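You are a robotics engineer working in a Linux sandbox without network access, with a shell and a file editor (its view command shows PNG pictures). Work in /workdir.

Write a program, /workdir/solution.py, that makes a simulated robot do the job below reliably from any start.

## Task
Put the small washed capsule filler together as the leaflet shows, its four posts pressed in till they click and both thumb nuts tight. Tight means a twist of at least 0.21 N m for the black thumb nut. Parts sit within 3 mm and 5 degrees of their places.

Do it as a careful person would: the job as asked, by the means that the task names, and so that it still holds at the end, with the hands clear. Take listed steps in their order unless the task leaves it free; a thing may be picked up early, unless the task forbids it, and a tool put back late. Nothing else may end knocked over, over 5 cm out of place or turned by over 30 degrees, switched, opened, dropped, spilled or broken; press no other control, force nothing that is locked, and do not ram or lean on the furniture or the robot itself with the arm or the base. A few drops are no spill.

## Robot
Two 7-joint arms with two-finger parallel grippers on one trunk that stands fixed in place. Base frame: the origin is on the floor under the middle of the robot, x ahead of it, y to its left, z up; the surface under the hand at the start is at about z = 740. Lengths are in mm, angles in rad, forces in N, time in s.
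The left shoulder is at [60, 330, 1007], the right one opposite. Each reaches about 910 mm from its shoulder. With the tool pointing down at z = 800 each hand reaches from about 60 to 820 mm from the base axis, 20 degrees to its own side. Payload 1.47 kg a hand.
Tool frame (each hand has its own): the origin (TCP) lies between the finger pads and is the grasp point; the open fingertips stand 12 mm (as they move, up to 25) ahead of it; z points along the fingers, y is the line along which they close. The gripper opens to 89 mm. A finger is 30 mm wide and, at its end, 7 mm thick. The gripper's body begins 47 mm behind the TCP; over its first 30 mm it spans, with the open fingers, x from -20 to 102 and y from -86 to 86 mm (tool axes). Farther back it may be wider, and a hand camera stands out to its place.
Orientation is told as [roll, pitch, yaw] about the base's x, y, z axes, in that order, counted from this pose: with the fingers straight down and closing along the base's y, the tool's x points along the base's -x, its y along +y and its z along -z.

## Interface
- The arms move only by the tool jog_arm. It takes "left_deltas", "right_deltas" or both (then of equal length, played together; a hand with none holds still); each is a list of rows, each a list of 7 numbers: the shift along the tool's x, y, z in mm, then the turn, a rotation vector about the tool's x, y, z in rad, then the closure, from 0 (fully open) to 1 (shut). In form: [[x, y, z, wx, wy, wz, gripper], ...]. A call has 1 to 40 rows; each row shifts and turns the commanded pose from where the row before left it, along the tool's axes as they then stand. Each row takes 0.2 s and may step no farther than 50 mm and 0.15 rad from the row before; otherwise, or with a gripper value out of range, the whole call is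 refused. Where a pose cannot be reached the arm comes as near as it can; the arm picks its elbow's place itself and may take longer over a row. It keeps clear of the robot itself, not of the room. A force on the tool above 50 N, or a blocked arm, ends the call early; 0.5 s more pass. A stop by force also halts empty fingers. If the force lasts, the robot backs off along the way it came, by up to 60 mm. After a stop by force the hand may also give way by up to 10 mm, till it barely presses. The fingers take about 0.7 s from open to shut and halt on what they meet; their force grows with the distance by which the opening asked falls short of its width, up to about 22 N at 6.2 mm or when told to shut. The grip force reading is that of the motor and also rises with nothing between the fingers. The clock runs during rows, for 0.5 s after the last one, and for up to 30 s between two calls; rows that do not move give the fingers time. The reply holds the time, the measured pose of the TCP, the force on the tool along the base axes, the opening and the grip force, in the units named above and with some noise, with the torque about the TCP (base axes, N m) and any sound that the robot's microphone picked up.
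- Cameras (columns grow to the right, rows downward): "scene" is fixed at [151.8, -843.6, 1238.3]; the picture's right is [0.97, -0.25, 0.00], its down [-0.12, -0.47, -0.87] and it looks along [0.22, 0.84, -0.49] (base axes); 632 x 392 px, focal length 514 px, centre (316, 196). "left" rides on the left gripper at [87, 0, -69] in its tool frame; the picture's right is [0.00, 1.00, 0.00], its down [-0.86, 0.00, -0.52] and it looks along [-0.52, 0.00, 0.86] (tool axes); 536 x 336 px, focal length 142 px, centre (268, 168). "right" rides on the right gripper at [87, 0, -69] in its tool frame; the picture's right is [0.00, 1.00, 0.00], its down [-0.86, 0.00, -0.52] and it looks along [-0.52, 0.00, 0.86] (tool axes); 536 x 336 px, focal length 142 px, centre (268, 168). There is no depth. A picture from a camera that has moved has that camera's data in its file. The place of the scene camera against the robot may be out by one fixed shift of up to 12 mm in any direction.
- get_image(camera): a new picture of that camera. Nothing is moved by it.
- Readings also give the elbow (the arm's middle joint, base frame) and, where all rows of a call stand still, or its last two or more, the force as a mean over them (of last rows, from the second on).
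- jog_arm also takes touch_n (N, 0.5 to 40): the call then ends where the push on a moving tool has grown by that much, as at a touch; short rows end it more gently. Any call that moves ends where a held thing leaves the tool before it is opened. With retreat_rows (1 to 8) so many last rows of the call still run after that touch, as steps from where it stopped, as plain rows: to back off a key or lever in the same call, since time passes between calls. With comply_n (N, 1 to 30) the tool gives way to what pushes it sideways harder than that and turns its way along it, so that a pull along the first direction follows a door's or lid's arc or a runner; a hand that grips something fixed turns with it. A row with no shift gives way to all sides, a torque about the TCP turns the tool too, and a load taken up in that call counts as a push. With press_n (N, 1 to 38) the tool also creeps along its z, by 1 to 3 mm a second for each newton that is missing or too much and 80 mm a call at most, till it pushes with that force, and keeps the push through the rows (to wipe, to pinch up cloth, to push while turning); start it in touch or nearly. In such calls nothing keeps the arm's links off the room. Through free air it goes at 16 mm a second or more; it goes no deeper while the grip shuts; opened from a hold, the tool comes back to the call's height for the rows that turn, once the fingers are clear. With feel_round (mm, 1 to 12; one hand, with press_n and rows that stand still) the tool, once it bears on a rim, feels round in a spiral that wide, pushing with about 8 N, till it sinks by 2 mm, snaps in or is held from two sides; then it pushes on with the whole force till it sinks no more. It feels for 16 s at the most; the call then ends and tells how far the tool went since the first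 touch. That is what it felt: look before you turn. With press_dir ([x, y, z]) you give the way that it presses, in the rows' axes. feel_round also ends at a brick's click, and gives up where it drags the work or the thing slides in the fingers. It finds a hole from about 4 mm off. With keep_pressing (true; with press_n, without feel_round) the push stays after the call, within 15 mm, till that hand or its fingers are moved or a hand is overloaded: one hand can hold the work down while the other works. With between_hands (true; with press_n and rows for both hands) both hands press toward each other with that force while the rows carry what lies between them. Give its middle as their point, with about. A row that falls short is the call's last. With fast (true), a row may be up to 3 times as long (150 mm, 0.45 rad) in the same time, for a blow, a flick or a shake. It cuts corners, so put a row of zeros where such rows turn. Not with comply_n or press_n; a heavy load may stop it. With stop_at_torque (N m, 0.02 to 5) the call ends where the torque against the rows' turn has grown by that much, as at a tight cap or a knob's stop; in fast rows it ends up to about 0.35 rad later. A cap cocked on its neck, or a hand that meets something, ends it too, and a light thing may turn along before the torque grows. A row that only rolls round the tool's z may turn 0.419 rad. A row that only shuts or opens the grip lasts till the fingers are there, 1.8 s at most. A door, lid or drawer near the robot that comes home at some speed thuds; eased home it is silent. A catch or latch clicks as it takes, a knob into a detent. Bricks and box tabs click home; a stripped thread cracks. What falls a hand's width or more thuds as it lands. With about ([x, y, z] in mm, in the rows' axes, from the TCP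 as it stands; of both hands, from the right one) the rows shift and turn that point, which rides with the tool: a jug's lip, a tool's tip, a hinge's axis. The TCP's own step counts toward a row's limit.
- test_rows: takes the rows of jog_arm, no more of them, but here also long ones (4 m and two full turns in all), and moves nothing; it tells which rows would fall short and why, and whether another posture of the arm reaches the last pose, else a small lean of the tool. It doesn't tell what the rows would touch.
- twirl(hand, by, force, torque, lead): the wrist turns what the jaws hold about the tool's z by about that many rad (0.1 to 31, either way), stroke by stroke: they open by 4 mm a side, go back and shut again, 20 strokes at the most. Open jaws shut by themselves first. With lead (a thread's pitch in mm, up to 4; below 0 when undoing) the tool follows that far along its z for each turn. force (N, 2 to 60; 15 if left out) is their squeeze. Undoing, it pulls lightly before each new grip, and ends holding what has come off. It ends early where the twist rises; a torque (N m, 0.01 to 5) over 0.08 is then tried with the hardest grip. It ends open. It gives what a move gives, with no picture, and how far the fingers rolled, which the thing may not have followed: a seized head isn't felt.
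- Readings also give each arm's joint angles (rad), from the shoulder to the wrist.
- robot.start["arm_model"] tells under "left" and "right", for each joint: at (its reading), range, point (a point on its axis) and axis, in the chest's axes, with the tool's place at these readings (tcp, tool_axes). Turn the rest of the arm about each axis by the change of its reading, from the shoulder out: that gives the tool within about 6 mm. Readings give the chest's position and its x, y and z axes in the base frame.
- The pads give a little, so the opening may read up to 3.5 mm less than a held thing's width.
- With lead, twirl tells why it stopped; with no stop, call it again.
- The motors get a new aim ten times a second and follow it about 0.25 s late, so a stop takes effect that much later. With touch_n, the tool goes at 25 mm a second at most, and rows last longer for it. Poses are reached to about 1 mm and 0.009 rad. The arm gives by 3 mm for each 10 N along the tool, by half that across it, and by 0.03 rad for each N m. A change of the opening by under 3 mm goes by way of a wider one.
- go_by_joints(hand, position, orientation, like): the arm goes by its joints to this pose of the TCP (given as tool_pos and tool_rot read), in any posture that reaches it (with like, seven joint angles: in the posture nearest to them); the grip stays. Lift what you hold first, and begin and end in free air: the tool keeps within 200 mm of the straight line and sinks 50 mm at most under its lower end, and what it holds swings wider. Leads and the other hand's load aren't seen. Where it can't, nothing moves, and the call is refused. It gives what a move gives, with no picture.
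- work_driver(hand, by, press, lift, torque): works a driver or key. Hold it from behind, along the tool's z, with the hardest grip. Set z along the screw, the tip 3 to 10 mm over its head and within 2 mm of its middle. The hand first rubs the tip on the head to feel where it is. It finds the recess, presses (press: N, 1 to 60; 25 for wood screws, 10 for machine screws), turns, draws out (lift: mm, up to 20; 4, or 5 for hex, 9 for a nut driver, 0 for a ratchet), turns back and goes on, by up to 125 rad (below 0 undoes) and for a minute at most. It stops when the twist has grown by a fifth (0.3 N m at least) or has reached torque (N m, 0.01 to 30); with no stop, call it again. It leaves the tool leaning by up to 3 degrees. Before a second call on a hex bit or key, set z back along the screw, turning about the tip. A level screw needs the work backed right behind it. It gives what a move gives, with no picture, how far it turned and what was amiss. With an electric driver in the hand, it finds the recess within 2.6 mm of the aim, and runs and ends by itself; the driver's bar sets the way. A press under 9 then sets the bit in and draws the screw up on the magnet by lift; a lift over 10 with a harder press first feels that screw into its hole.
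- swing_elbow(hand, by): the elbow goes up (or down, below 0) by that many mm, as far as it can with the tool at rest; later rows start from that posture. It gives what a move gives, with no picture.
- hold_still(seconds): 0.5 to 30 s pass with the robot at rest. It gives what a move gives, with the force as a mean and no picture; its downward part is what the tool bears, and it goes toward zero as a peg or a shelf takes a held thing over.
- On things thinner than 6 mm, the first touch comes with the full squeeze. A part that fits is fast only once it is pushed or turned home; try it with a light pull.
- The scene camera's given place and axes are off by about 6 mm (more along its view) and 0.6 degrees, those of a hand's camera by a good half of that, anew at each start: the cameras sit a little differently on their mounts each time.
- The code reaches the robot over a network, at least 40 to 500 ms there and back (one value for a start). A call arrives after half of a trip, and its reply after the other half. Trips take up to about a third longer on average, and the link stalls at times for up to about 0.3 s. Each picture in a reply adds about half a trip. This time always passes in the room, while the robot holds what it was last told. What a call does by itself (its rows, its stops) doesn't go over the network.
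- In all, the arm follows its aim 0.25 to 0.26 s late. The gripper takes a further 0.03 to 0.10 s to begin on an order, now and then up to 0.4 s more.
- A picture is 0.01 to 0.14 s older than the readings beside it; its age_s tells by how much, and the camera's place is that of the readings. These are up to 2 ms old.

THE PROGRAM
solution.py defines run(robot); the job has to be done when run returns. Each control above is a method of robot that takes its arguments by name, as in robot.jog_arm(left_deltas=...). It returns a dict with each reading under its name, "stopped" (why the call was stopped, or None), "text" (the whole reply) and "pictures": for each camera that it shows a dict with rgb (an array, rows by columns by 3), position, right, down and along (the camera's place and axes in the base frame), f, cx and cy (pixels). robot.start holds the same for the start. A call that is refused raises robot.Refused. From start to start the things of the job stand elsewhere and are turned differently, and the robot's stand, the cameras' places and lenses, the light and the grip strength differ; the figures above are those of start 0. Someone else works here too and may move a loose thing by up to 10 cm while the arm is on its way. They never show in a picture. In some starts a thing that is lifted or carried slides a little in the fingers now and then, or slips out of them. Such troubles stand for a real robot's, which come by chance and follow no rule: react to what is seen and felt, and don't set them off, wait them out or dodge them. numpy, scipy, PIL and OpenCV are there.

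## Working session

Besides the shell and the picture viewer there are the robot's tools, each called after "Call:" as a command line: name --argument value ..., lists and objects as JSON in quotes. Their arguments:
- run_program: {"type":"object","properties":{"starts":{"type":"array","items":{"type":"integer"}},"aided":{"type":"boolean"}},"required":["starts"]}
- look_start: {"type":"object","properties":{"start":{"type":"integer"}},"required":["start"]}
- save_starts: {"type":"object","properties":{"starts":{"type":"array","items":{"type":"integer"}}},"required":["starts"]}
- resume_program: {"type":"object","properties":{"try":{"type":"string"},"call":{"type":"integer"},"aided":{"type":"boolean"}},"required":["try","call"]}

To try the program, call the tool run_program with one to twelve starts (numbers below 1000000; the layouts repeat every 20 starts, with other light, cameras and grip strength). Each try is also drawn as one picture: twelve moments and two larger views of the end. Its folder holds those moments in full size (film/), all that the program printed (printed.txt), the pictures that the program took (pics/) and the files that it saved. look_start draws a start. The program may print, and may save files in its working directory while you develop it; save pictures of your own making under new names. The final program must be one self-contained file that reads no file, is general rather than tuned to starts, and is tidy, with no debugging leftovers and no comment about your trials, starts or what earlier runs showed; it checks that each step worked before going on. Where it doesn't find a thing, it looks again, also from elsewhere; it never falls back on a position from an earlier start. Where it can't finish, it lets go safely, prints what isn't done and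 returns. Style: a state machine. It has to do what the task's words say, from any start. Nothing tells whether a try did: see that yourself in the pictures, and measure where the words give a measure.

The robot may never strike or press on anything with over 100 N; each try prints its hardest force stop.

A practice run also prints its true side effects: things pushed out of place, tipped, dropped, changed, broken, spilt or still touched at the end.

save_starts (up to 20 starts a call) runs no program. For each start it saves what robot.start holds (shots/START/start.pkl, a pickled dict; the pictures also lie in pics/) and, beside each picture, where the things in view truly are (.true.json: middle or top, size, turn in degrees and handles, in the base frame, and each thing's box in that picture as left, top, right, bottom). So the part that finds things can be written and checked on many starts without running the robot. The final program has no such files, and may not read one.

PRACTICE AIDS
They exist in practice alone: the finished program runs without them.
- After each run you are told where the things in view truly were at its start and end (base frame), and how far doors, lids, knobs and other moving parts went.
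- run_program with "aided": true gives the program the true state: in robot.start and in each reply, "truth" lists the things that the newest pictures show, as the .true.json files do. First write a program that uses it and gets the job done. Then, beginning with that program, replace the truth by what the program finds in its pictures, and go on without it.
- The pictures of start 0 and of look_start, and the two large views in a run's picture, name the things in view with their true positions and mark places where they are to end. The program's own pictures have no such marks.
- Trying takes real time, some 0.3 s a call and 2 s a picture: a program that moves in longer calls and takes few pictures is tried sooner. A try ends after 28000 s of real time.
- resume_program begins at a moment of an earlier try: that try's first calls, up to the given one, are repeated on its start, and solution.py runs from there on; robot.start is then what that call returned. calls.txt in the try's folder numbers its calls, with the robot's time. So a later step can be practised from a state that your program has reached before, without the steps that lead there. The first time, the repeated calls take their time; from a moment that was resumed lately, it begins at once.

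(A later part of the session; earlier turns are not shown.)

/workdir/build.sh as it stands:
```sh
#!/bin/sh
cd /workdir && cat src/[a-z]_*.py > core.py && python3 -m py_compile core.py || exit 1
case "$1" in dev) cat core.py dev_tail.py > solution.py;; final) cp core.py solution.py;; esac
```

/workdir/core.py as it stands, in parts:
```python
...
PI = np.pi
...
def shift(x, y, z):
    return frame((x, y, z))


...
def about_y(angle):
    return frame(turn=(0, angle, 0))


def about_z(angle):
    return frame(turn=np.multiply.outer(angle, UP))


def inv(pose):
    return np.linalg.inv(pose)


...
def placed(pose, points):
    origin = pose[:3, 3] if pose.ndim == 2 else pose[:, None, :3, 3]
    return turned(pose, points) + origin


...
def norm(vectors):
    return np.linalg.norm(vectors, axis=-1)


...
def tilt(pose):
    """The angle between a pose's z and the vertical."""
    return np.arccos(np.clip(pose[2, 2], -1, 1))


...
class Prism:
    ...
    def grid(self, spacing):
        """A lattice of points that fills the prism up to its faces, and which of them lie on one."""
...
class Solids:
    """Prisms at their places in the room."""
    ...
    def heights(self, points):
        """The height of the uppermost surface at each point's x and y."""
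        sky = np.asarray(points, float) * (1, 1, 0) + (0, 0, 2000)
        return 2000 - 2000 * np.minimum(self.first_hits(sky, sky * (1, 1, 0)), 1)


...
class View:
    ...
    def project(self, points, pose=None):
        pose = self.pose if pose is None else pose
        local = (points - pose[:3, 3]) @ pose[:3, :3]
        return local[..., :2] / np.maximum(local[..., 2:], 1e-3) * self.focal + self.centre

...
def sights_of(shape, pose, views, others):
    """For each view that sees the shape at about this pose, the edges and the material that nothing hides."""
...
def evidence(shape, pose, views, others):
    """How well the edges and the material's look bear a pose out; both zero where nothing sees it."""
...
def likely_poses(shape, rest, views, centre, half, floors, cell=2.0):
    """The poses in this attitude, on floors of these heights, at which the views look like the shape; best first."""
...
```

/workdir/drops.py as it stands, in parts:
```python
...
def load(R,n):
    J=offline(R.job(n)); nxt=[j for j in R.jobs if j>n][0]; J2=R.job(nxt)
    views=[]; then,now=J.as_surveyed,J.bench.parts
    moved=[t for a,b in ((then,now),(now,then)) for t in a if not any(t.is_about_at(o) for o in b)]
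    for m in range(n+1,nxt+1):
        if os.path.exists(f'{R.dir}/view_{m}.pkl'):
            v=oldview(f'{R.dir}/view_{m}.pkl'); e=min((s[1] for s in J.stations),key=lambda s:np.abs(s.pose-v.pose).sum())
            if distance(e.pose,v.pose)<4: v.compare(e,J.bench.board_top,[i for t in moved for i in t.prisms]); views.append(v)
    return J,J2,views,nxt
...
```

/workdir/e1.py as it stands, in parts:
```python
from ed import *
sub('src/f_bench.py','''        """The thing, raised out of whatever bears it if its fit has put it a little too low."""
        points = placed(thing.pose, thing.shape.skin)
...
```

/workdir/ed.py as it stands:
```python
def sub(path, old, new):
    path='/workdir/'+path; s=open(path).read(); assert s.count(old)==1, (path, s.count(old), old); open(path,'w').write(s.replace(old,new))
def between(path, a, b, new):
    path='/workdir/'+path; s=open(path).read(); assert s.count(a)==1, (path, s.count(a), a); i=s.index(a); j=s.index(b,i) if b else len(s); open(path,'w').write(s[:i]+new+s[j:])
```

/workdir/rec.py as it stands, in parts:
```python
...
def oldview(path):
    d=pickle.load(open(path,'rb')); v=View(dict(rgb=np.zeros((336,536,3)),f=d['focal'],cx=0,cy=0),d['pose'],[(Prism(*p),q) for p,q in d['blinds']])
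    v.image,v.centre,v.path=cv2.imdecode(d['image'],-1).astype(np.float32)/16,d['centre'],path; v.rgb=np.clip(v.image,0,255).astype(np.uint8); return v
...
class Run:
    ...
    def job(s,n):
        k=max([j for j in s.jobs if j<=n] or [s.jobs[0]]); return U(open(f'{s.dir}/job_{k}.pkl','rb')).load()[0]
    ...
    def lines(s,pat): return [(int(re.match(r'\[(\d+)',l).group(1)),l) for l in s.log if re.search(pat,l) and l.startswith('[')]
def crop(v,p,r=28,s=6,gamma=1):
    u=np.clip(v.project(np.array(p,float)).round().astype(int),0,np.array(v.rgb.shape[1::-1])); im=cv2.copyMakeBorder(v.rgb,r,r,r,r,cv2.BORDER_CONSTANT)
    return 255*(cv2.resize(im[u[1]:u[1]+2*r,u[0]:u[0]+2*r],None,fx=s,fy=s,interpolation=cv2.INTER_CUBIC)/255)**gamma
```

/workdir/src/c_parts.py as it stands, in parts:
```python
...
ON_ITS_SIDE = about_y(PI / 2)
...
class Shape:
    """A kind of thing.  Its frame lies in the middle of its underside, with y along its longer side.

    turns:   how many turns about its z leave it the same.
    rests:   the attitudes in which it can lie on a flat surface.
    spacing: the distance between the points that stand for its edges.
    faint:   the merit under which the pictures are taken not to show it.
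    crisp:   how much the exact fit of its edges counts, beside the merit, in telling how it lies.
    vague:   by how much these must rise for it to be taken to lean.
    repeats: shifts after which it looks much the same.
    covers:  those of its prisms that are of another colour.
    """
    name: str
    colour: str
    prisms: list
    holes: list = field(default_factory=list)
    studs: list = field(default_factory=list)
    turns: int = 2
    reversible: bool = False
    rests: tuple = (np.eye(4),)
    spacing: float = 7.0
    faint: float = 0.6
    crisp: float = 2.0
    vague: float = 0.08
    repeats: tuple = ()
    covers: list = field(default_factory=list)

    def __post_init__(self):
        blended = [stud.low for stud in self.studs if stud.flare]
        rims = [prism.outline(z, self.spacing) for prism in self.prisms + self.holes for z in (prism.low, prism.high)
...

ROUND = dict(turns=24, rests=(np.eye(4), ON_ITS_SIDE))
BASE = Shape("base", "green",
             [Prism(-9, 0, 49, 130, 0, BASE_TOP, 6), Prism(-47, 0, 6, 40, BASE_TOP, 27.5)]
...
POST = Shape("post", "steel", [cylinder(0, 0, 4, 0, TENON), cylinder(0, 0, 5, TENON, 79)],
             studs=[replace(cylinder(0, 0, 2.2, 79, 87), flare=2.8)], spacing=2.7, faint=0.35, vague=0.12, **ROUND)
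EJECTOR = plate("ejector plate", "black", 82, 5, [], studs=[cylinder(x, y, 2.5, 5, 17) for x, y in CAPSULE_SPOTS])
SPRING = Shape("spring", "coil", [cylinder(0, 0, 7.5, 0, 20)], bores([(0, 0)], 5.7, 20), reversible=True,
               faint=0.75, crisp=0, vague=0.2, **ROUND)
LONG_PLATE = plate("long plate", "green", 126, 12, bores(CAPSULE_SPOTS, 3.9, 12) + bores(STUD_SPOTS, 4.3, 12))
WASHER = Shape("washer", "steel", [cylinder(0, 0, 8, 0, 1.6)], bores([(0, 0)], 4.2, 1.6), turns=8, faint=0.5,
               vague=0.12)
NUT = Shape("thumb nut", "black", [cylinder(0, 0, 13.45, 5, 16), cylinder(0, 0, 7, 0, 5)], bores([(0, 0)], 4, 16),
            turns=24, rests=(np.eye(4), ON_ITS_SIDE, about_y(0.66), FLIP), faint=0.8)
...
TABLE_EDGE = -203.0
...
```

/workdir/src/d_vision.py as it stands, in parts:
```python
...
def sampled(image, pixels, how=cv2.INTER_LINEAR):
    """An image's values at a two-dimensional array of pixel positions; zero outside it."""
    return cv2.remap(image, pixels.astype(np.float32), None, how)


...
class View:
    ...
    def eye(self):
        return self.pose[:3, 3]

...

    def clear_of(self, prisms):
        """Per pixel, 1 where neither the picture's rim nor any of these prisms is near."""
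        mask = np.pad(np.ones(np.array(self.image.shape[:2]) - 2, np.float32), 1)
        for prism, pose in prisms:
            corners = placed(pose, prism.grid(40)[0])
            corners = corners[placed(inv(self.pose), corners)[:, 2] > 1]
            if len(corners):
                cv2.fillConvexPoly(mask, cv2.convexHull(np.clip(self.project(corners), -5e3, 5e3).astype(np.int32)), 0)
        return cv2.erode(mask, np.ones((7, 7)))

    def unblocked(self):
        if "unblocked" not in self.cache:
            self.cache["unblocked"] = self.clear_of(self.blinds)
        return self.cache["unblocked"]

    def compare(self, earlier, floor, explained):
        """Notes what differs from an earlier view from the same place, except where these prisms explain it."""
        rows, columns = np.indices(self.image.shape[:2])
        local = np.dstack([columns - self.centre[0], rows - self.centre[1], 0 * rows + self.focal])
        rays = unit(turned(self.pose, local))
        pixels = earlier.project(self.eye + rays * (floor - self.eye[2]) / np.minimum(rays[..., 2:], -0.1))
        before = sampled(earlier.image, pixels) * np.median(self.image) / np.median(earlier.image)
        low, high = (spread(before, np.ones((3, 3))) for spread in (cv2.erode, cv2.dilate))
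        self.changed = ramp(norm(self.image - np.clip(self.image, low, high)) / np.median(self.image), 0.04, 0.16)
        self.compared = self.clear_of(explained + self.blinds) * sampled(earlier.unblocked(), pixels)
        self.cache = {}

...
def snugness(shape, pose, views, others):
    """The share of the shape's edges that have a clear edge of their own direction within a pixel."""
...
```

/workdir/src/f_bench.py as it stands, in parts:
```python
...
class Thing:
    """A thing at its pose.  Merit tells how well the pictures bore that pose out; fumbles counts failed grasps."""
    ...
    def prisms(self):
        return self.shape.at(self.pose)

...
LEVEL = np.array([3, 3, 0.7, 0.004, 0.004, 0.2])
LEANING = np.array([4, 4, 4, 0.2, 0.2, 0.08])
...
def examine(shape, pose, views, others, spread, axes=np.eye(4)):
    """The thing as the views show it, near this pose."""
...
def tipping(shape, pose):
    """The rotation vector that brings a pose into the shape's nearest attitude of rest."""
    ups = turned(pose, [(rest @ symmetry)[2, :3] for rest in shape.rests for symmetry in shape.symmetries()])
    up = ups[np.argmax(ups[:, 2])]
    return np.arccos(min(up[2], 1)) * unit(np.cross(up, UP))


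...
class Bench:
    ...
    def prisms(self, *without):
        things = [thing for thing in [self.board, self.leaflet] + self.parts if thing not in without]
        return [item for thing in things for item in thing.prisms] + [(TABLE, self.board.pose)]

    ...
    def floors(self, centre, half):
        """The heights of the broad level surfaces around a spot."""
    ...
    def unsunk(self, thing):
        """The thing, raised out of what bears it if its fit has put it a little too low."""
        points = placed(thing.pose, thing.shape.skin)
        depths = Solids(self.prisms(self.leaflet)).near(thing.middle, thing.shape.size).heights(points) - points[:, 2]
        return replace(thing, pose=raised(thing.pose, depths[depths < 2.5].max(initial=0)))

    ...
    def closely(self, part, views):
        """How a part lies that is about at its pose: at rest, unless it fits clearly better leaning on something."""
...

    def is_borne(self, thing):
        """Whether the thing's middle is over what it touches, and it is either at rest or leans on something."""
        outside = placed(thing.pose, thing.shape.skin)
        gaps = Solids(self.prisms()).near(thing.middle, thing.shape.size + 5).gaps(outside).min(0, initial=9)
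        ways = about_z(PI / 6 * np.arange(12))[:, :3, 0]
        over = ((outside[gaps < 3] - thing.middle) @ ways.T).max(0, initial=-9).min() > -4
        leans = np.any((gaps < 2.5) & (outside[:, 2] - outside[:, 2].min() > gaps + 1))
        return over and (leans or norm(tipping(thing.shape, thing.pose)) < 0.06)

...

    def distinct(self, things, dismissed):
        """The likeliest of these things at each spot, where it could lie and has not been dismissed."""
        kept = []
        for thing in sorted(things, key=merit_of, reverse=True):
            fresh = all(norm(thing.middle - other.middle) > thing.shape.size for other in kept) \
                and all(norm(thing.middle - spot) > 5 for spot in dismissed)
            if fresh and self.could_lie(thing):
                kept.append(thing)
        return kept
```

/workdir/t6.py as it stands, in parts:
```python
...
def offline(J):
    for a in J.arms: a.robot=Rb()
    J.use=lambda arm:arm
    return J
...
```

```bash
cd /workdir && python - <<'EOF'
from ed import *
sub('src/c_parts.py','''    rests:   the attitudes in which it can lie on a flat surface.
''','''    rests:   the attitudes in which it can lie on a flat surface.
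    leans:   other attitudes in which it is looked for.
''')
sub('src/c_parts.py','''    rests: tuple = (np.eye(4),)
''','''    rests: tuple = (np.eye(4),)
    leans: tuple = ()
''')
sub('src/c_parts.py','''spacing=2.7, faint=0.35, vague=0.12, **ROUND)''','''spacing=2.7, faint=0.35, vague=0.12,
             leans=tuple(about_y(PI / 2 + slope) for slope in (-0.28, 0.28, -0.6, 0.6)), **ROUND)''')
sub('src/c_parts.py','''turns=8, faint=0.5,
               vague=0.12)''','''turns=8,
               leans=(ON_ITS_SIDE, about_y(0.7)), faint=0.5, vague=0.12)''')
between('src/f_bench.py','    def is_borne(self','    def distinct(self','''    def is_borne(self, thing, roughly):
        """Whether the thing's middle is over what it touches, and it is either at rest or leans on something."""
        outside = placed(thing.pose, thing.shape.skin)
        gaps = Solids(self.prisms()).near(thing.middle, thing.shape.size + 5).gaps(outside).min(0, initial=9)
        ways = about_z(PI / 6 * np.arange(12))[:, :3, 0]
        over = ((outside[gaps < 3 + 3 * roughly] - thing.middle) @ ways.T).max(0, initial=-99).min()
        leans = np.any((gaps < 2.5 + 3 * roughly) & (outside[:, 2] - outside[:, 2].min() > gaps + 1))
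        return over > -4 - 0.6 * roughly * thing.shape.size and (leans or norm(tipping(thing.shape, thing.pose)) < 0.06)

    def could_lie(self, thing, roughly=False):
        """Whether the thing is borne by the table or what is on it, and nothing else is in its place or on top of it."""
        shape, middle = thing.shape, thing.middle
        near = Solids(self.prisms()).near(middle, shape.size + 5)
        buried = near.heights([middle])[0] > placed(thing.pose, shape.skin)[:, 2].max() + 4
        within = near.gaps(placed(thing.pose, shape.bulk)).min(0, initial=0) < -1
        sunk = within.mean() > (0.3 if roughly else 0.12 if shape.size > 30 else 0.06)
        taken = any(norm(part.middle - middle) < 0.6 * min(shape.size, part.shape.size) + 3
                    for part in self.parts if part.shape.size < 2 * shape.size)
        fallen = placed(inv(self.board.pose), middle)[0] < TABLE_EDGE
        return not (buried or sunk or taken or fallen) and self.is_borne(thing, roughly)

    def search(self, shape, views, centre, half, floors, count, dismissed=(), enough=np.inf):
        """Up to so many things that look like the shape and are not known yet, the likeliest first.

        The less usual attitudes are not tried once enough things have shown clearly."""
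        found, others, large = [], self.prisms(), shape.size > 30
        for k, rest in enumerate(shape.rests + shape.leans):
            poses = (pose for pose in likely_poses(shape, rest, views, centre, half, floors)
                     if self.could_lie(Thing(shape, pose), roughly=large))
            for pose in itertools.islice(poses, 2 * count + 2 if k < len(shape.rests) else 2):
                level = examine(shape, pose, views, others, LEVEL)
                found.append(level)
                if large and level.merit > 0.4 * shape.faint:
                    found.append(self.unsunk(examine(shape, level.pose, views, others, LEANING)))
            found = self.distinct(found, dismissed)
            if k > 0 and sum(thing.is_clear for thing in found) >= enough:
                break
        return found[:count]

''')
sub('src/d_vision.py','''    def compare(self, earlier, floor, explained):
        """Notes what differs from an earlier view from the same place, except where these prisms explain it."""''','''    def compare(self, earlier, floor, moved, known):
        """Notes what differs from an earlier view from the same place.

        Where moved prisms were or are, that tells nothing; where known ones are, nothing is new."""''')
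sub('src/d_vision.py','''        self.compared = self.clear_of(explained + self.blinds) * sampled(earlier.unblocked(), pixels)
''','''        self.changed *= self.clear_of(known, margin=1)
        self.compared = self.clear_of(moved + self.blinds) * sampled(earlier.unblocked(), pixels)
        self.compared = np.maximum(self.compared, 1 - self.clear_of(known, margin=1))
''')
sub('src/d_vision.py','def clear_of(self, prisms):','def clear_of(self, prisms, margin=3):')
sub('src/d_vision.py','cv2.erode(mask, np.ones((7, 7)))','cv2.erode(mask, np.ones((2 * margin + 1,) * 2))')
sub('drops.py','v.compare(e,J.bench.board_top,[i for t in moved for i in t.prisms])','v.compare(e,J.bench.board_top,[i for t in moved for i in t.prisms],[i for t in J.bench.parts if t.shape in (POST,SPRING,WASHER,NUT) for i in t.prisms])')
EOF
./build.sh dev; cat > t11.py <<'EOF'
from drops import *
C=[(2002,200,(379,-46,772)),(2009,114,(360,-93,767)),(2012,111,(358,9,757)),(2019,114,(459,-176,774)),(2019,282,(431,-237,757)),(2015,126,(324,-178,757)),(2002,1048,(442,-86,753)),(2012,660,(458,-93,759)),(2015,1001,(445,-115,808)),(2019,798,(498,-218,753)),(2015,862,(447,10,808)),(2002,563,(449,224,780)),(2012,511,(372,10,784)),(2004,1057,(672,39,762))]
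if __name__=='__main__':
  for K,n,p in [C[int(i)] for i in sys.argv[1].split(',')]:
    R=Run(f'030_start{K}'); J,J2,views,nxt=load(R,n); sh=J.place.shape; t=time.time(); area=(J.lost_at,(150,150))
    views=[v for v in views if norm((v.eye-J.lost_at)[:2])<220]
    f=J.bench.search(sh,views,*area,J.bench.floors(*area),4,(),1)
    print(K,n,sh.name,len(views),' | '.join(f'd{norm(x.middle-p):.0f} t{np.degrees(tilt(x.pose)):.0f} m{x.merit:.2f} s{snugness(sh,x.pose,views,J.bench.prisms()):.2f}' for x in f),round(time.time()-t),flush=True)
EOF
(OMP_NUM_THREADS=1 python t11.py 0,1,2,6,7,8,11 > o1.txt 2>&1 &  OMP_NUM_THREADS=1 python t11.py 3,4,5,9,10,12,13 > o2.txt 2>&1; wait); cat o1.txt o2.txt
```

```text
2002 200 post 7 d104 t90 m0.77 s0.14 | d147 t6 m0.72 s0.22 | d5 t67 m0.63 s0.13 | d76 t0 m0.51 s0.09 25
2009 114 post 6 d114 t10 m0.63 s0.04 | d29 t94 m0.58 s0.05 | d74 t0 m0.51 s0.05 21
2012 111 post 6 d111 t11 m0.83 s0.03 | d5 t91 m0.54 s0.11 | d78 t8 m0.34 s0.08 | d98 t77 m0.30 s0.05 27
2002 1048 washer 5 d191 t0 m0.71 s0.00 | d213 t0 m0.70 s0.00 | d122 t0 m0.55 s0.00 | d135 t0 m0.52 s0.00 7
2012 660 washer 5 d225 t0 m0.64 s0.00 | d199 t0 m0.63 s0.00 | d216 t0 m0.63 s0.00 | d154 t0 m0.56 s0.00 9
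2015 1001 washer 5 d135 t0 m0.89 s0.14 | d206 t0 m0.75 s0.00 | d191 t0 m0.74 s0.00 | d167 t0 m0.71 s0.00 6
2002 563 ejector plate 2 d1 t3 m1.17 s0.20 15
2019 114 post 6 d2 t77 m0.79 s0.23 | d51 t15 m0.55 s0.15 | d74 t90 m0.44 s0.06 24
2019 282 post 7 d107 t14 m0.52 s0.09 | d152 t8 m0.51 s0.09 | d1 t90 m0.51 s0.22 | d78 t94 m0.46 s0.08 26
2015 126 post 6 d6 t93 m0.61 s0.12 | d66 t0 m0.28 s0.08 | d71 t0 m0.25 s0.04 | d111 t98 m0.25 s0.10 22
2019 798 washer 4 d1 t0 m0.75 s0.36 | d199 t0 m0.67 s0.00 | d185 t0 m0.64 s0.00 | d155 t0 m0.61 s0.00 5
2015 862 washer 6 d1 t0 m0.97 s0.38 | d161 t0 m0.65 s0.00 | d137 t0 m0.64 s0.00 | d174 t0 m0.64 s0.00 7
2012 511 long plate 5 d0 t6 m1.39 s0.49 43
2004 1057 tamper 5 d9 t18 m0.96 s0.17 | d195 t60 m0.42 s0.55 | d79 t20 m0.31 s0.24 29
```

```bash
cd /workdir && cat > a_.py <<'EOF'
from t11 import *
ims=[]
for K,n,p in (C[6],C[7],C[0]):
    R=Run(f'030_start{K}'); J,J2,views,nxt=load(R,n); sh=J.place.shape; area=(J.lost_at,(150,150))
    views=[v for v in views if norm((v.eye-J.lost_at)[:2])<220]
    f=J.bench.search(sh,views,*area,J.bench.floors(*area),3,(),1)
    print([(x.middle.round(),np.round(evidence(sh,x.pose,views,J.bench.prisms()),2),len(sights_of(sh,x.pose,views,J.bench.prisms()))) for x in f])
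    for v in sorted(views,key=lambda v:norm(v.eye-p))[:3]:
        im=v.rgb.astype(float)*(0.45+0.55*v.compared[...,None]); c=(v.changed*v.compared)[...,None]; im=im*(1-c)+c*np.array([255,0,255]); im=im.astype(np.uint8).copy()
        cv2.circle(im,tuple(v.project(np.array(p,float)).astype(int).tolist()),14,(255,255,0),1)
        for x in f: cv2.circle(im,tuple(v.project(x.middle).astype(int).tolist()),12,(255,0,0),1)
        ims.append(im)
grid(ims,'v/a.png',3,1)
EOF
OMP_NUM_THREADS=1 python a_.py
```

```text
[(array([322.,  63., 752.]), array([-0.  ,  0.71]), 2), (array([322.,  90., 753.]), array([0. , 0.7]), 1), (array([322., -64., 753.]), array([-0.01,  0.55]), 2)]
[(array([322.,  86., 753.]), array([0.  , 0.64]), 1), (array([321.,  51., 753.]), array([-0.  ,  0.63]), 2), (array([321., -22., 754.]), array([-0.  ,  0.56]), 2)]
[(array([ 355., -147.,  778.]), array([0.16, 0.39]), 5), (array([ 354., -187.,  806.]), array([0.17, 0.35]), 5), (array([379., -41., 774.]), array([0.21, 0.4 ]), 5)]
```

View /workdir/v/a.png

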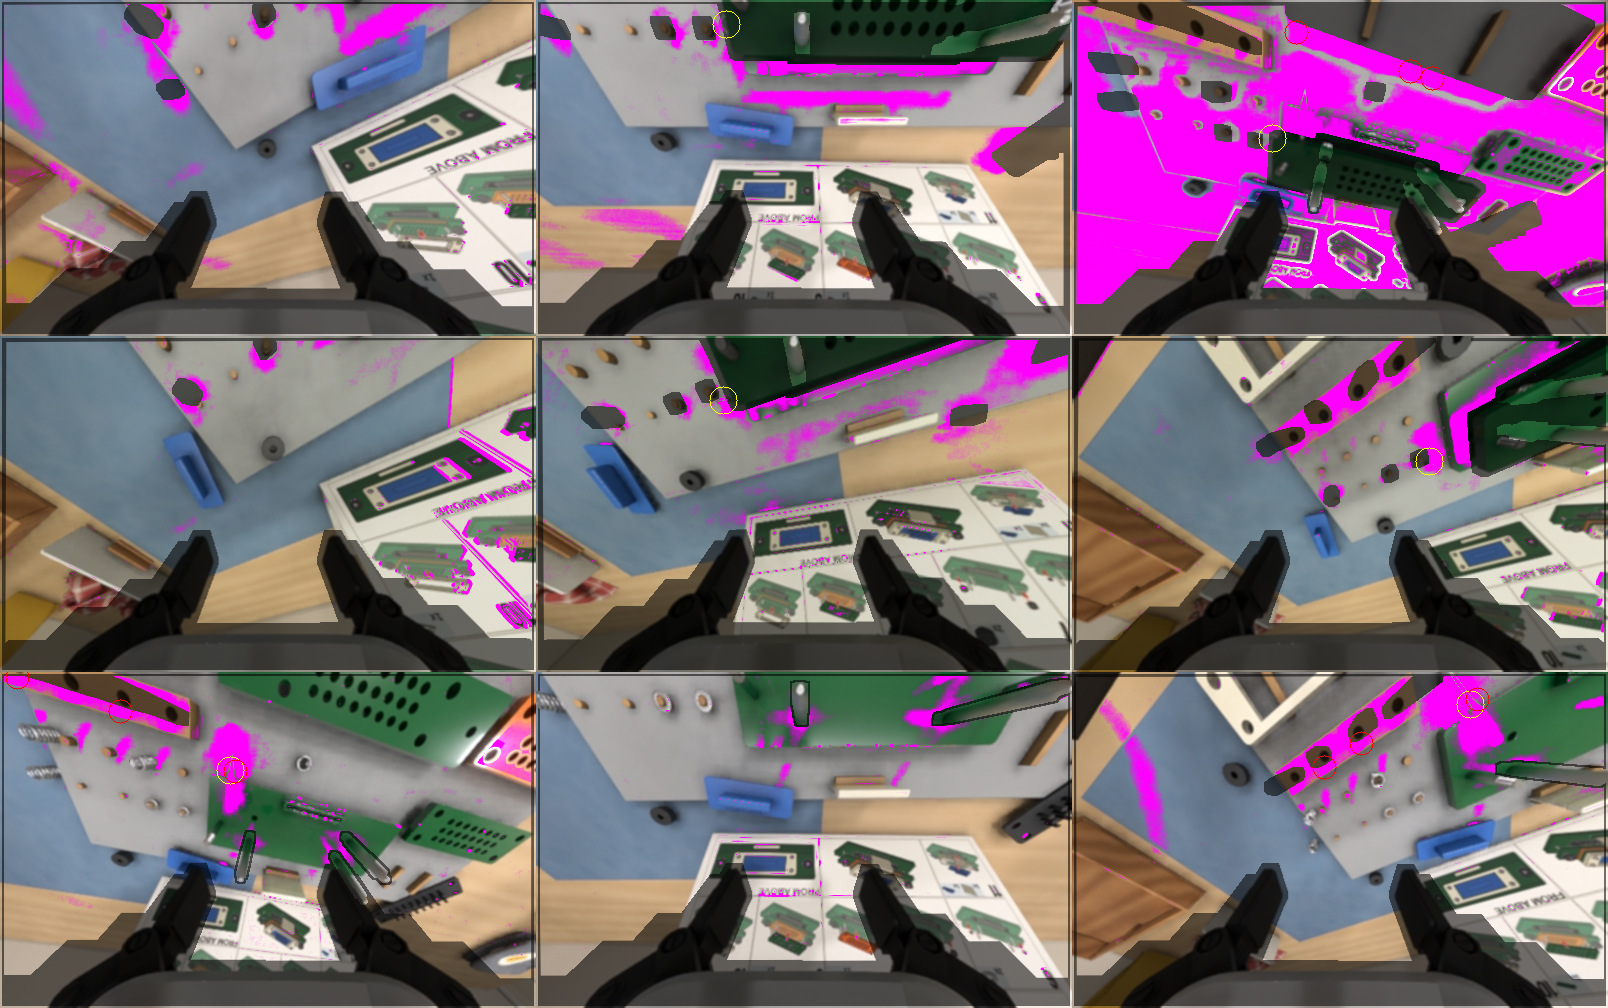

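```bash
cd /workdir && python - <<'EOF'
from ed import *
sub('src/d_vision.py','''        before = sampled(earlier.image, pixels) * np.median(self.image) / np.median(earlier.image)
''','''        before = sampled(earlier.image, pixels)
        gain = np.log((self.image.sum(-1) + 9) / (before.sum(-1) + 9))
        shade = cv2.medianBlur(np.clip(128 + 200 * gain, 0, 255).astype(np.uint8), 21)
        before *= np.exp((shade[..., None] - np.float32(127.5)) / 200)
''')
sub('src/d_vision.py','''        Where moved prisms were or are, that tells nothing; where known ones are, nothing is new."""''','''        Soft shade does not count.  Where moved prisms were or are, it cannot be told; where known ones are, nothing
        is new."""''')
EOF
./build.sh dev; OMP_NUM_THREADS=1 python a_.py;(OMP_NUM_THREADS=1 python t11.py 0,1,2,6,7,8,11 > o1.txt 2>&1 &  OMP_NUM_THREADS=1 python t11.py 3,4,5,9,10,12,13 > o2.txt 2>&1; wait); cat o1.txt o2.txt
```

```text
[(array([349., -52., 753.]), array([0.11, 0.48]), 3), (array([409., -42., 787.]), array([0.17, 0.4 ]), 2), (array([306.,   3., 753.]), array([0.26, 0.26]), 2)]
[(array([303.,   3., 753.]), array([0.32, 0.24]), 2), (array([ 347., -144.,  774.]), array([0.39, 0.1 ]), 3), (array([ 346., -103.,  774.]), array([0.36, 0.08]), 3)]
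[(array([379., -47., 772.]), array([0.24, 0.47]), 5), (array([ 354., -183.,  806.]), array([0.08, 0.27]), 5), (array([ 382., -154.,  775.]), array([0.15, 0.05]), 5)]
2002 200 post 7 d1 t113 m0.72 s0.20 | d145 t5 m0.61 s0.17 | d76 t0 m0.24 s0.09 | d108 t90 m0.22 s0.04 26
2009 114 post 6 d1 t74 m0.83 s0.25 | d47 t89 m0.50 s0.09 | d159 t13 m0.36 s0.23 | d76 t0 m0.17 s0.05 22
2012 111 post 6 d120 t15 m0.60 s0.14 | d10 t88 m0.57 s0.11 | d93 t102 m0.19 s0.05 | d145 t0 m0.18 s0.04 22
2002 1048 washer 5 d99 t0 m0.58 s0.10 | d64 t90 m0.57 s0.13 | d162 t0 m0.53 s0.22 | d113 t0 m0.42 s0.09 7
2012 660 washer 5 d182 t0 m0.56 s0.12 | d123 t0 m0.49 s0.10 | d114 t0 m0.44 s0.17 | d180 t0 m0.42 s0.17 7
2015 1001 washer 5 d135 t0 m0.93 s0.14 | d148 t90 m0.88 s0.28 | d127 t90 m0.76 s0.21 | d1 t0 m0.72 s0.44 5
2002 563 ejector plate 2 d1 t3 m1.14 s0.26 19
2019 114 post 6 d2 t77 m0.97 s0.28 | d50 t15 m0.54 s0.10 | d82 t12 m0.21 s0.12 22
2019 282 post 7 d1 t90 m0.80 s0.22 | d107 t14 m0.47 s0.08 | d139 t90 m0.30 s0.17 | d69 t1 m0.26 s0.21 24
2015 126 post 6 d1 t87 m0.66 s0.11 | d111 t98 m0.24 s0.08 | d138 t0 m0.23 s0.04 | d69 t0 m0.20 s0.09 23
2019 798 washer 4 d1 t0 m0.73 s0.36 | d93 t0 m0.68 s0.11 | d189 t0 m0.58 s0.32 | d104 t0 m0.46 s0.15 6
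2015 862 washer 6 d1 t0 m0.97 s0.38 | d164 t0 m0.44 s0.17 | d165 t0 m0.38 s0.13 | d70 t90 m0.12 s0.12 6
2012 511 long plate 5 d0 t6 m1.41 s0.49 46
2004 1057 tamper 5 d7 t15 m0.98 s0.22 | d195 t59 m0.42 s0.54 | d178 t44 m0.34 s0.14 | d149 t0 m0.07 s0.10 30
```

View /workdir/v/a.png

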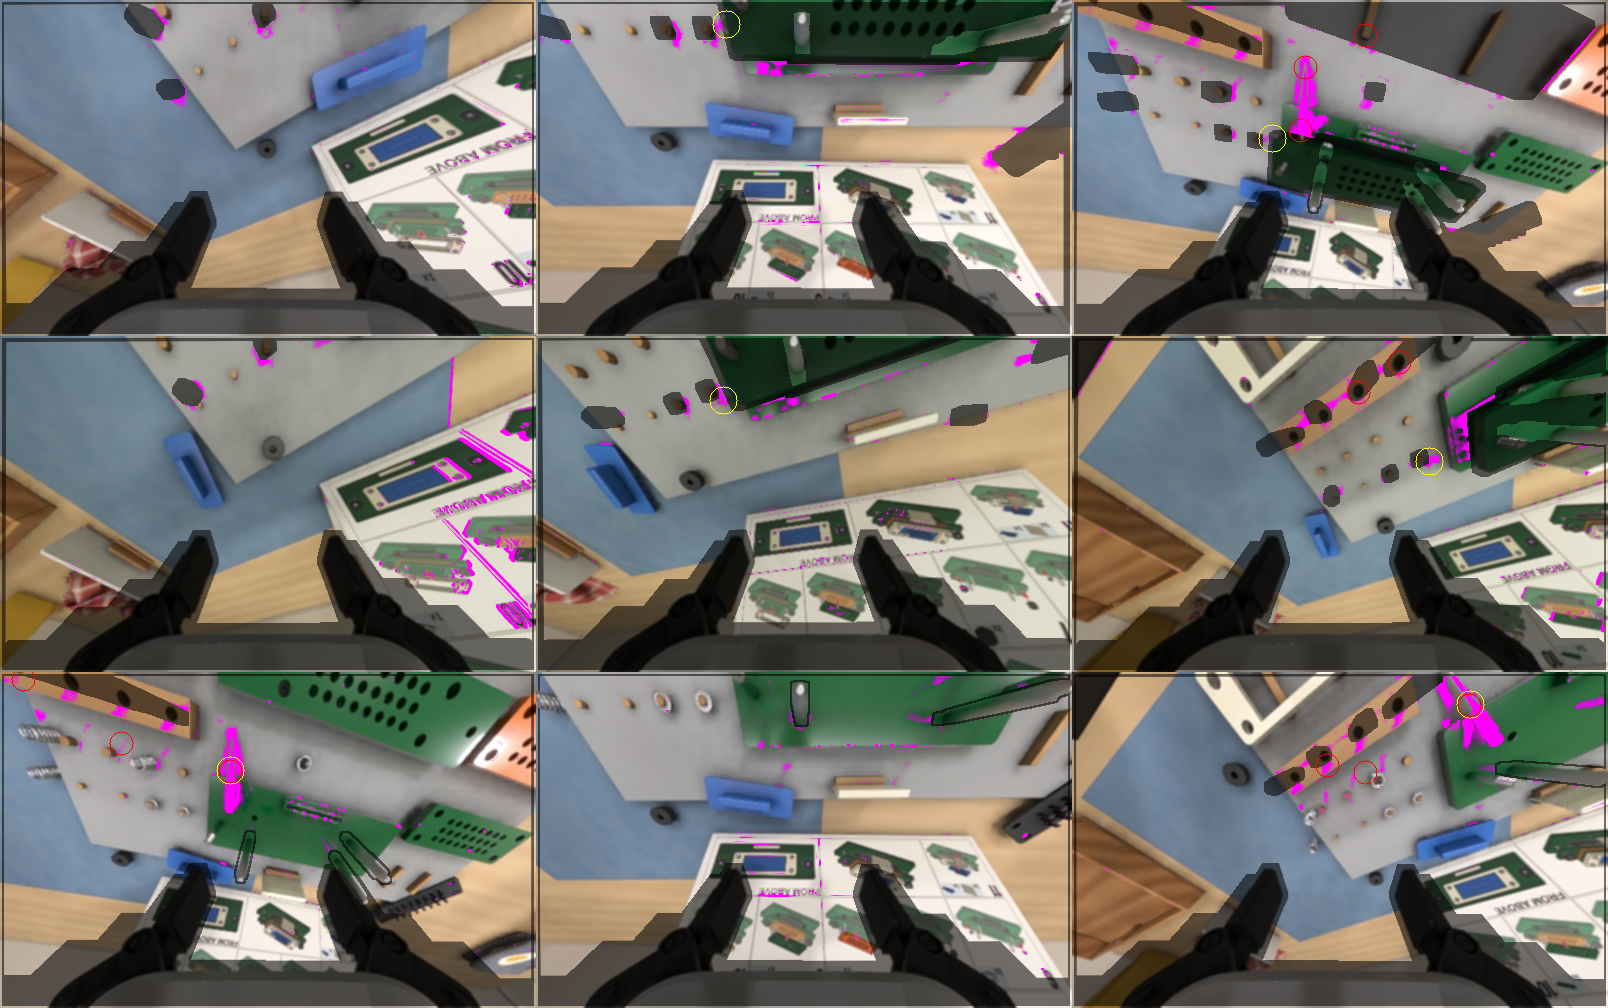

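```bash
cd /workdir && python - <<'EOF'
from ed import *
sub('src/c_parts.py','''    leans:   other attitudes in which it is looked for.
''','''    sought:  the attitudes in which it is looked for, if not those.
''')
sub('src/c_parts.py','''    leans: tuple = ()
''','''    sought: tuple = ()
''')
sub('src/c_parts.py','''             leans=tuple(about_y(PI / 2 + slope) for slope in (-0.28, 0.28, -0.6, 0.6)), **ROUND)''','''             turns=24, rests=(ON_ITS_SIDE, np.eye(4)),
             sought=tuple(about_y(PI / 2 + slope) for slope in (0, -0.28, 0.28, -0.6, 0.6)))''')
sub('src/c_parts.py','leans=(ON_ITS_SIDE, about_y(0.7))','sought=(np.eye(4), ON_ITS_SIDE, about_y(0.7))')
sub('src/c_parts.py','''ROUND = dict(turns=24, rests=(np.eye(4), ON_ITS_SIDE))
''','')
sub('src/c_parts.py','''faint=0.75, crisp=0, vague=0.2, **ROUND)''','''turns=24, rests=(np.eye(4), ON_ITS_SIDE), faint=0.75, crisp=0, vague=0.2)''')
sub('src/f_bench.py','''        for k, rest in enumerate(shape.rests + shape.leans):''','''        for k, rest in enumerate(shape.sought or shape.rests):''')
sub('src/f_bench.py','''2 * count + 2 if k < len(shape.rests) else 2):''','''2 * count + 2 if k < 2 else 3):''')
sub('src/f_bench.py','''            if k > 0 and sum(thing.is_clear for thing in found) >= enough:''','''            if not shape.sought and sum(thing.is_clear for thing in found) >= enough:''')
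EOF
./build.sh dev; cat > a_.py <<'EOF'
from dbg import *
import os
ims=[]
for d in sorted(glob.glob('runs/030_*')):
    R=Run(d[5:]); seen=[]
    for n,l in R.lines('confirm.*washer'):
        p=np.array(re.search(r'\[ *([-\d. ]+)\] yaw',l).group(1).split(),float)
        if abs(p[2]-760.8)<0.15 or any(norm(p-q)<4 for q in seen): continue
        seen.append(p); J=offline(R.job(n)); B=J.bench
        vs=[oldview(f'{R.dir}/view_{m}.pkl') for m in range(n-17,n+1) if os.path.exists(f'{R.dir}/view_{m}.pkl')]
        vs=sorted(vs,key=lambda v:norm(v.eye-p))[:5]
        B.parts=[t for t in B.parts if not(t.shape is WASHER and norm(t.middle-p)<12)]
        tl=float(re.search(r'tilt([\d.]+)',l).group(1))
        s=B.closely(Thing(WASHER,shift(*p)@shift(0,0,-.8)),vs); e=evidence(WASHER,s.pose,vs,B.prisms())
        print(len(ims),d[-4:],n,l.split('confirm')[1].split('[')[0],'err' in l,f'-> m{s.merit:.2f} t{np.degrees(tilt(s.pose)):.0f} e{e[0]:.2f} l{e[1]:.2f} s{snugness(WASHER,s.pose,vs,B.prisms()):.2f} n{len(vs)}',flush=True)
        ims.append(crop(vs[0],s.middle,25,3))
grid(ims,'v/a.png',10,1)
EOF
OMP_NUM_THREADS=1 python a_.py
```

```text
0 2002 1073  False washer m0.71  False -> m-0.20 t0 e0.02 l0.07 s0.01 n5
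1 2002 1097  False washer m0.57  False -> m0.24 t0 e0.22 l0.13 s0.19 n5
2 2002 1104  False washer m0.54  False -> m0.46 t85 e0.29 l0.13 s0.23 n5
3 2002 1111  True washer m0.66  False -> m0.15 t0 e0.17 l0.11 s0.17 n5
4 2002 1180  False washer m0.42  False -> m0.09 t0 e0.16 l0.12 s0.10 n5
5 2002 1186  False washer m0.42  False -> m0.27 t98 e0.21 l0.17 s0.19 n5
6 2002 1192  False washer m0.40  False -> m0.38 t93 e0.26 l0.15 s0.28 n5
7 2002 1226  False washer m0.58  False -> m0.17 t0 e0.39 l-0.05 s0.13 n5
8 2002 1232  True washer m0.57  False -> m0.68 t94 e0.40 l0.02 s0.50 n5
9 2002 1295  True washer m0.63  True -> m0.63 t0 e0.43 l0.05 s0.44 n5
10 2004 690  True washer m1.38  True -> m1.26 t0 e0.73 l0.21 s0.62 n5
11 2012 685  False washer m0.64  False -> m-0.30 t0 e0.00 l-0.00 s0.00 n5
12 2012 691  False washer m0.63  False -> m-0.25 t0 e0.01 l0.04 s0.00 n5
13 2012 697  False washer m0.63  False -> m-0.30 t0 e0.00 l0.00 s0.00 n5
14 2012 703  False washer m0.56  False -> m0.13 t0 e0.12 l0.22 s0.09 n5
15 2012 744  False washer m0.64  False -> m0.04 t0 e0.21 l0.01 s0.12 n5
16 2012 750  False washer m0.50  False -> m0.24 t20 e0.25 l0.02 s0.08 n5
17 2012 757  False washer m0.42  False -> m-0.30 t0 e0.00 l0.00 s0.00 n5
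18 2012 763  False washer m0.41  False -> m0.16 t0 e0.18 l0.11 s0.16 n5
19 2012 824  False washer m0.67  False -> m0.45 t59 e0.28 l0.15 s0.29 n5
20 2012 846  False washer m0.52  False -> m0.26 t0 e0.30 l0.18 s0.08 n5
21 2012 852  True washer m0.52  False -> m0.54 t88 e0.25 l0.23 s0.36 n5
22 2012 890  False washer m0.45  False -> m0.55 t97 e0.35 l0.13 s0.35 n5
23 2012 896  False washer m0.43  False -> m0.20 t0 e0.20 l0.20 s0.10 n5
24 2012 908  False washer m0.41  False -> m0.49 t0 e0.49 l-0.01 s0.31 n5
25 2012 969  False washer m0.45  False -> m0.43 t95 e0.30 l0.15 s0.27 n5
26 2012 987  False washer m0.38  False -> m-0.24 t0 e-0.00 l0.06 s0.00 n5
27 2012 1035  False washer m0.44  False -> m-0.29 t0 e0.01 l0.01 s0.00 n5
28 2012 1042  False washer m0.41  False -> m0.61 t94 e0.51 l-0.00 s0.38 n5
29 2012 1094  False washer m0.48  False -> m0.27 t24 e0.28 l0.02 s0.16 n5
30 2012 1100  True washer m0.91  False -> m0.00 t0 e0.11 l0.13 s0.07 n5
31 2012 1112  True washer m0.51  False -> m0.52 t0 e0.32 l0.39 s0.11 n5
32 2012 1156  False washer m0.47  False -> m0.20 t73 e0.16 l0.21 s0.11 n5
33 2012 1163  False washer m0.43  False -> m0.44 t89 e0.26 l0.24 s0.17 n5
34 2012 1169  False washer m0.42  False -> m0.41 t0 e0.47 l-0.04 s0.28 n5
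35 2012 1223  False washer m0.47  False -> m0.44 t85 e0.35 l0.02 s0.38 n5
36 2015 897  True washer m1.18  True -> m1.31 t0 e0.77 l0.24 s0.60 n5
37 2015 1038  False washer m0.89  False -> m0.45 t90 e0.18 l0.26 s0.23 n5
38 2015 1075  True washer m0.82  True -> m0.86 t0 e0.58 l0.13 s0.45 n5
39 2019 828  True washer m0.54  False -> m0.71 t9 e0.43 l0.08 s0.46 n5
40 2019 884  True washer m0.97  True -> m0.87 t0 e0.47 l0.21 s0.49 n5
```

View /workdir/v/a.png

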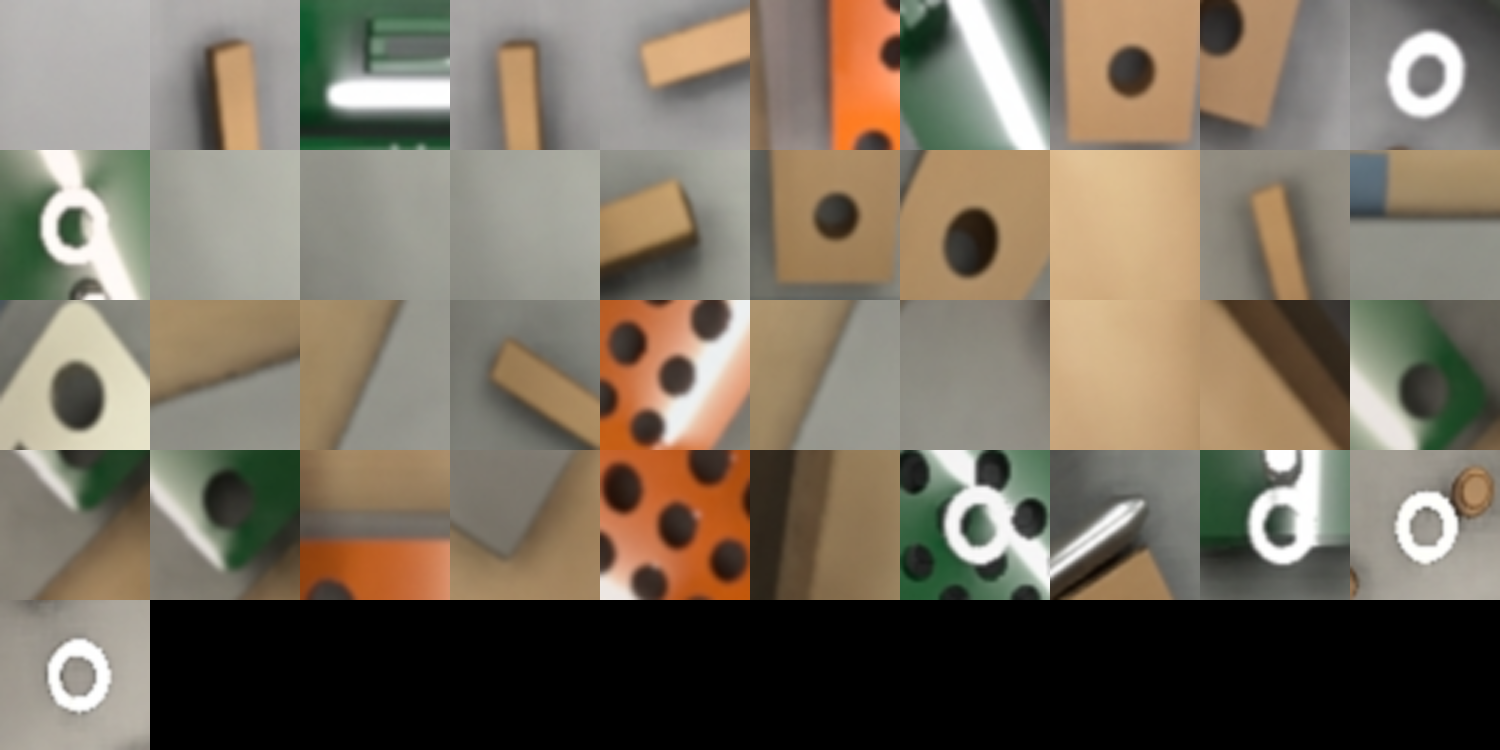

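```bash
cd /workdir && for c in "2004 262 270" "2015 681 689" "2015 165 173" "2015 488 496"; do set -- $c; echo "== $1"; ./L 030_start$1 $2 $3 'cand\|RECOVER\|>>\|CHOOSE\|APPR' | sed 's/ M [-0-9.]*//; s/ wind.*//' | cut -c1-190 | tail -10; done
```

```text
== 2004
[263 370s] plan left direct hold 0 open 29.0 20.0
[263 370s] PICK spring 
[264 379s] jog l 2 [445.7 142.6 803.9] [-0. 0.01 -3.14] F [0.3 -0.3 -0.2] w 28.9 
[265 379s] jog l 1 [444.8 143.8 803.6] [0. 0. -3.14] F [-0.6 0. -0.2] w 28.9 
[266 380s] jog l 1 [445.8 144.4 803.8] [0. 0. -3.14] F [-0.2 -0.1 -0.2] w 28.9 
[267 382s] jog l 9 {'touch_n': 4} [445.3 143.9 778.3] [-0.01 -0.01 -3.14] F [-0.5 -0.9 0.] w 28.9 
[268 384s] jog l 2 [445.4 143.9 778.3] [-0.01 -0.01 -3.14] F [0.4 -0.2 1.4] w 0.0 
[269 385s] jog l 2 [445.4 143.9 778.3] [-0.01 -0.01 -3.14] F [0.3 0.5 0.] w 28.6 
[269 385s] MISHAP the fingers did not get hold of the spring
[270 386s] jog l 5 [445. 143.9 812.4] [-0. -0.01 -3.14] F [0. 0.4 0.] w 28.6 
== 2015
[682 1634s] confirm True spring m0.76 [408.35 -322.4 747.75] yaw92.4 tilt90.0 
[683 1634s] plan left direct hold 22 open 29 23
[683 1634s] PICK spring 
[684 1648s] jog l 4 [406.8 -297.5 786.7] [0. 0.79 1.62] F [0.2 -0.2 0.] w 28.7 
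[685 1651s] jog l 9 {'touch_n': 4} [410.1 -314.9 769.9] [0. 0.79 1.62] F [-0.3 -0.1 -0.1] w 28.7 
[686 1652s] jog l 1 [407.8 -315.4 769.7] [0. 0.79 1.62] F [-0.2 -0.5 -0.7] w 28.7 
[687 1653s] jog l 2 [407.9 -315.4 769.8] [0. 0.79 1.62] F [-0.1 0.5 -0.4] w 0.2 
[688 1655s] jog l 2 [407.9 -315.4 769.8] [0. 0.79 1.62] F [0.7 -0.7 -0.4] w 28.8 
[688 1655s] MISHAP the fingers did not get hold of the spring
[689 1657s] jog l 5 [407.1 -315.2 809.6] [0. 0.79 1.62] F [-0.4 -0.5 0.3] w 28.8 
== 2015
[166 311s] plan right direct hold 0 open 24 18
[166 311s] PICK post 
[167 326s] jog r 8 [276.4 -132.3 883.3] [-0.12 -0.1 0.01] F [-0.3 0.1 0.4] w 24.5 
[168 327s] jog r 1 [277.5 -131.7 883.9] [-0.13 -0.1 0.01] F [-0.1 0.1 -0.2] w 24.5 
[169 332s] jog r 22 {'touch_n': 4} [285.2 -140.9 821.5] [-0.13 -0.1 0.01] F [0.1 -0.3 0.6] w 24.5 
[170 334s] jog r 1 [283.8 -138.8 820.8] [-0.13 -0.1 0.01] F [0.6 -0.3 0.1] w 24.5 
[171 335s] jog r 2 [283.8 -139. 820.7] [-0.13 -0.1 0.01] F [0. 0.5 0.6] w 0.2 
[172 337s] jog r 2 [283.8 -139. 820.7] [-0.13 -0.1 0.01] F [0.6 0.4 -1.5] w 23.9 
[172 337s] MISHAP the fingers did not get hold of the post
[173 339s] jog r 5 [283.9 -139. 862.3] [-0.12 -0.1 0.01] F [0.3 -0.6 0.5] w 23.9 
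== 2015
[489 1186s] confirm True post m0.62 [292.9 -137.48 796.49] yaw-22.6 tilt2.7 
[490 1186s] plan right direct hold 0 open 24 18
[490 1186s] PICK post 
[491 1219s] jog r 6 [289.1 -137.6 872.5] [-0.01 -0.05 0.] F [-0.4 -0.3 -0.4] w 23.6 
[492 1220s] jog r 1 [289.2 -136.4 872.7] [-0.01 -0.05 0.] F [0.2 0.7 0.6] w 23.6 
[493 1226s] jog r 22 {'touch_n': 4} [292.3 -137.5 809.4] [-0.02 -0.04 -0.] F [-0.2 -0.1 0.2] w 23.6 
[494 1227s] jog r 2 [292.3 -137.5 809.4] [-0.01 -0.05 -0.] F [-0.4 -0.5 0.5] w 0.0 
[495 1229s] jog r 2 [292.3 -137.5 809.5] [-0.01 -0.05 -0.] F [-0.2 -0.5 -1.6] w 24.1 
[495 1229s] MISHAP the fingers did not get hold of the post
[496 1230s] jog r 5 [292.4 -137.8 849.4] [-0.01 -0.05 -0.] F [0. -0.4 -0.8] w 24.1 
```

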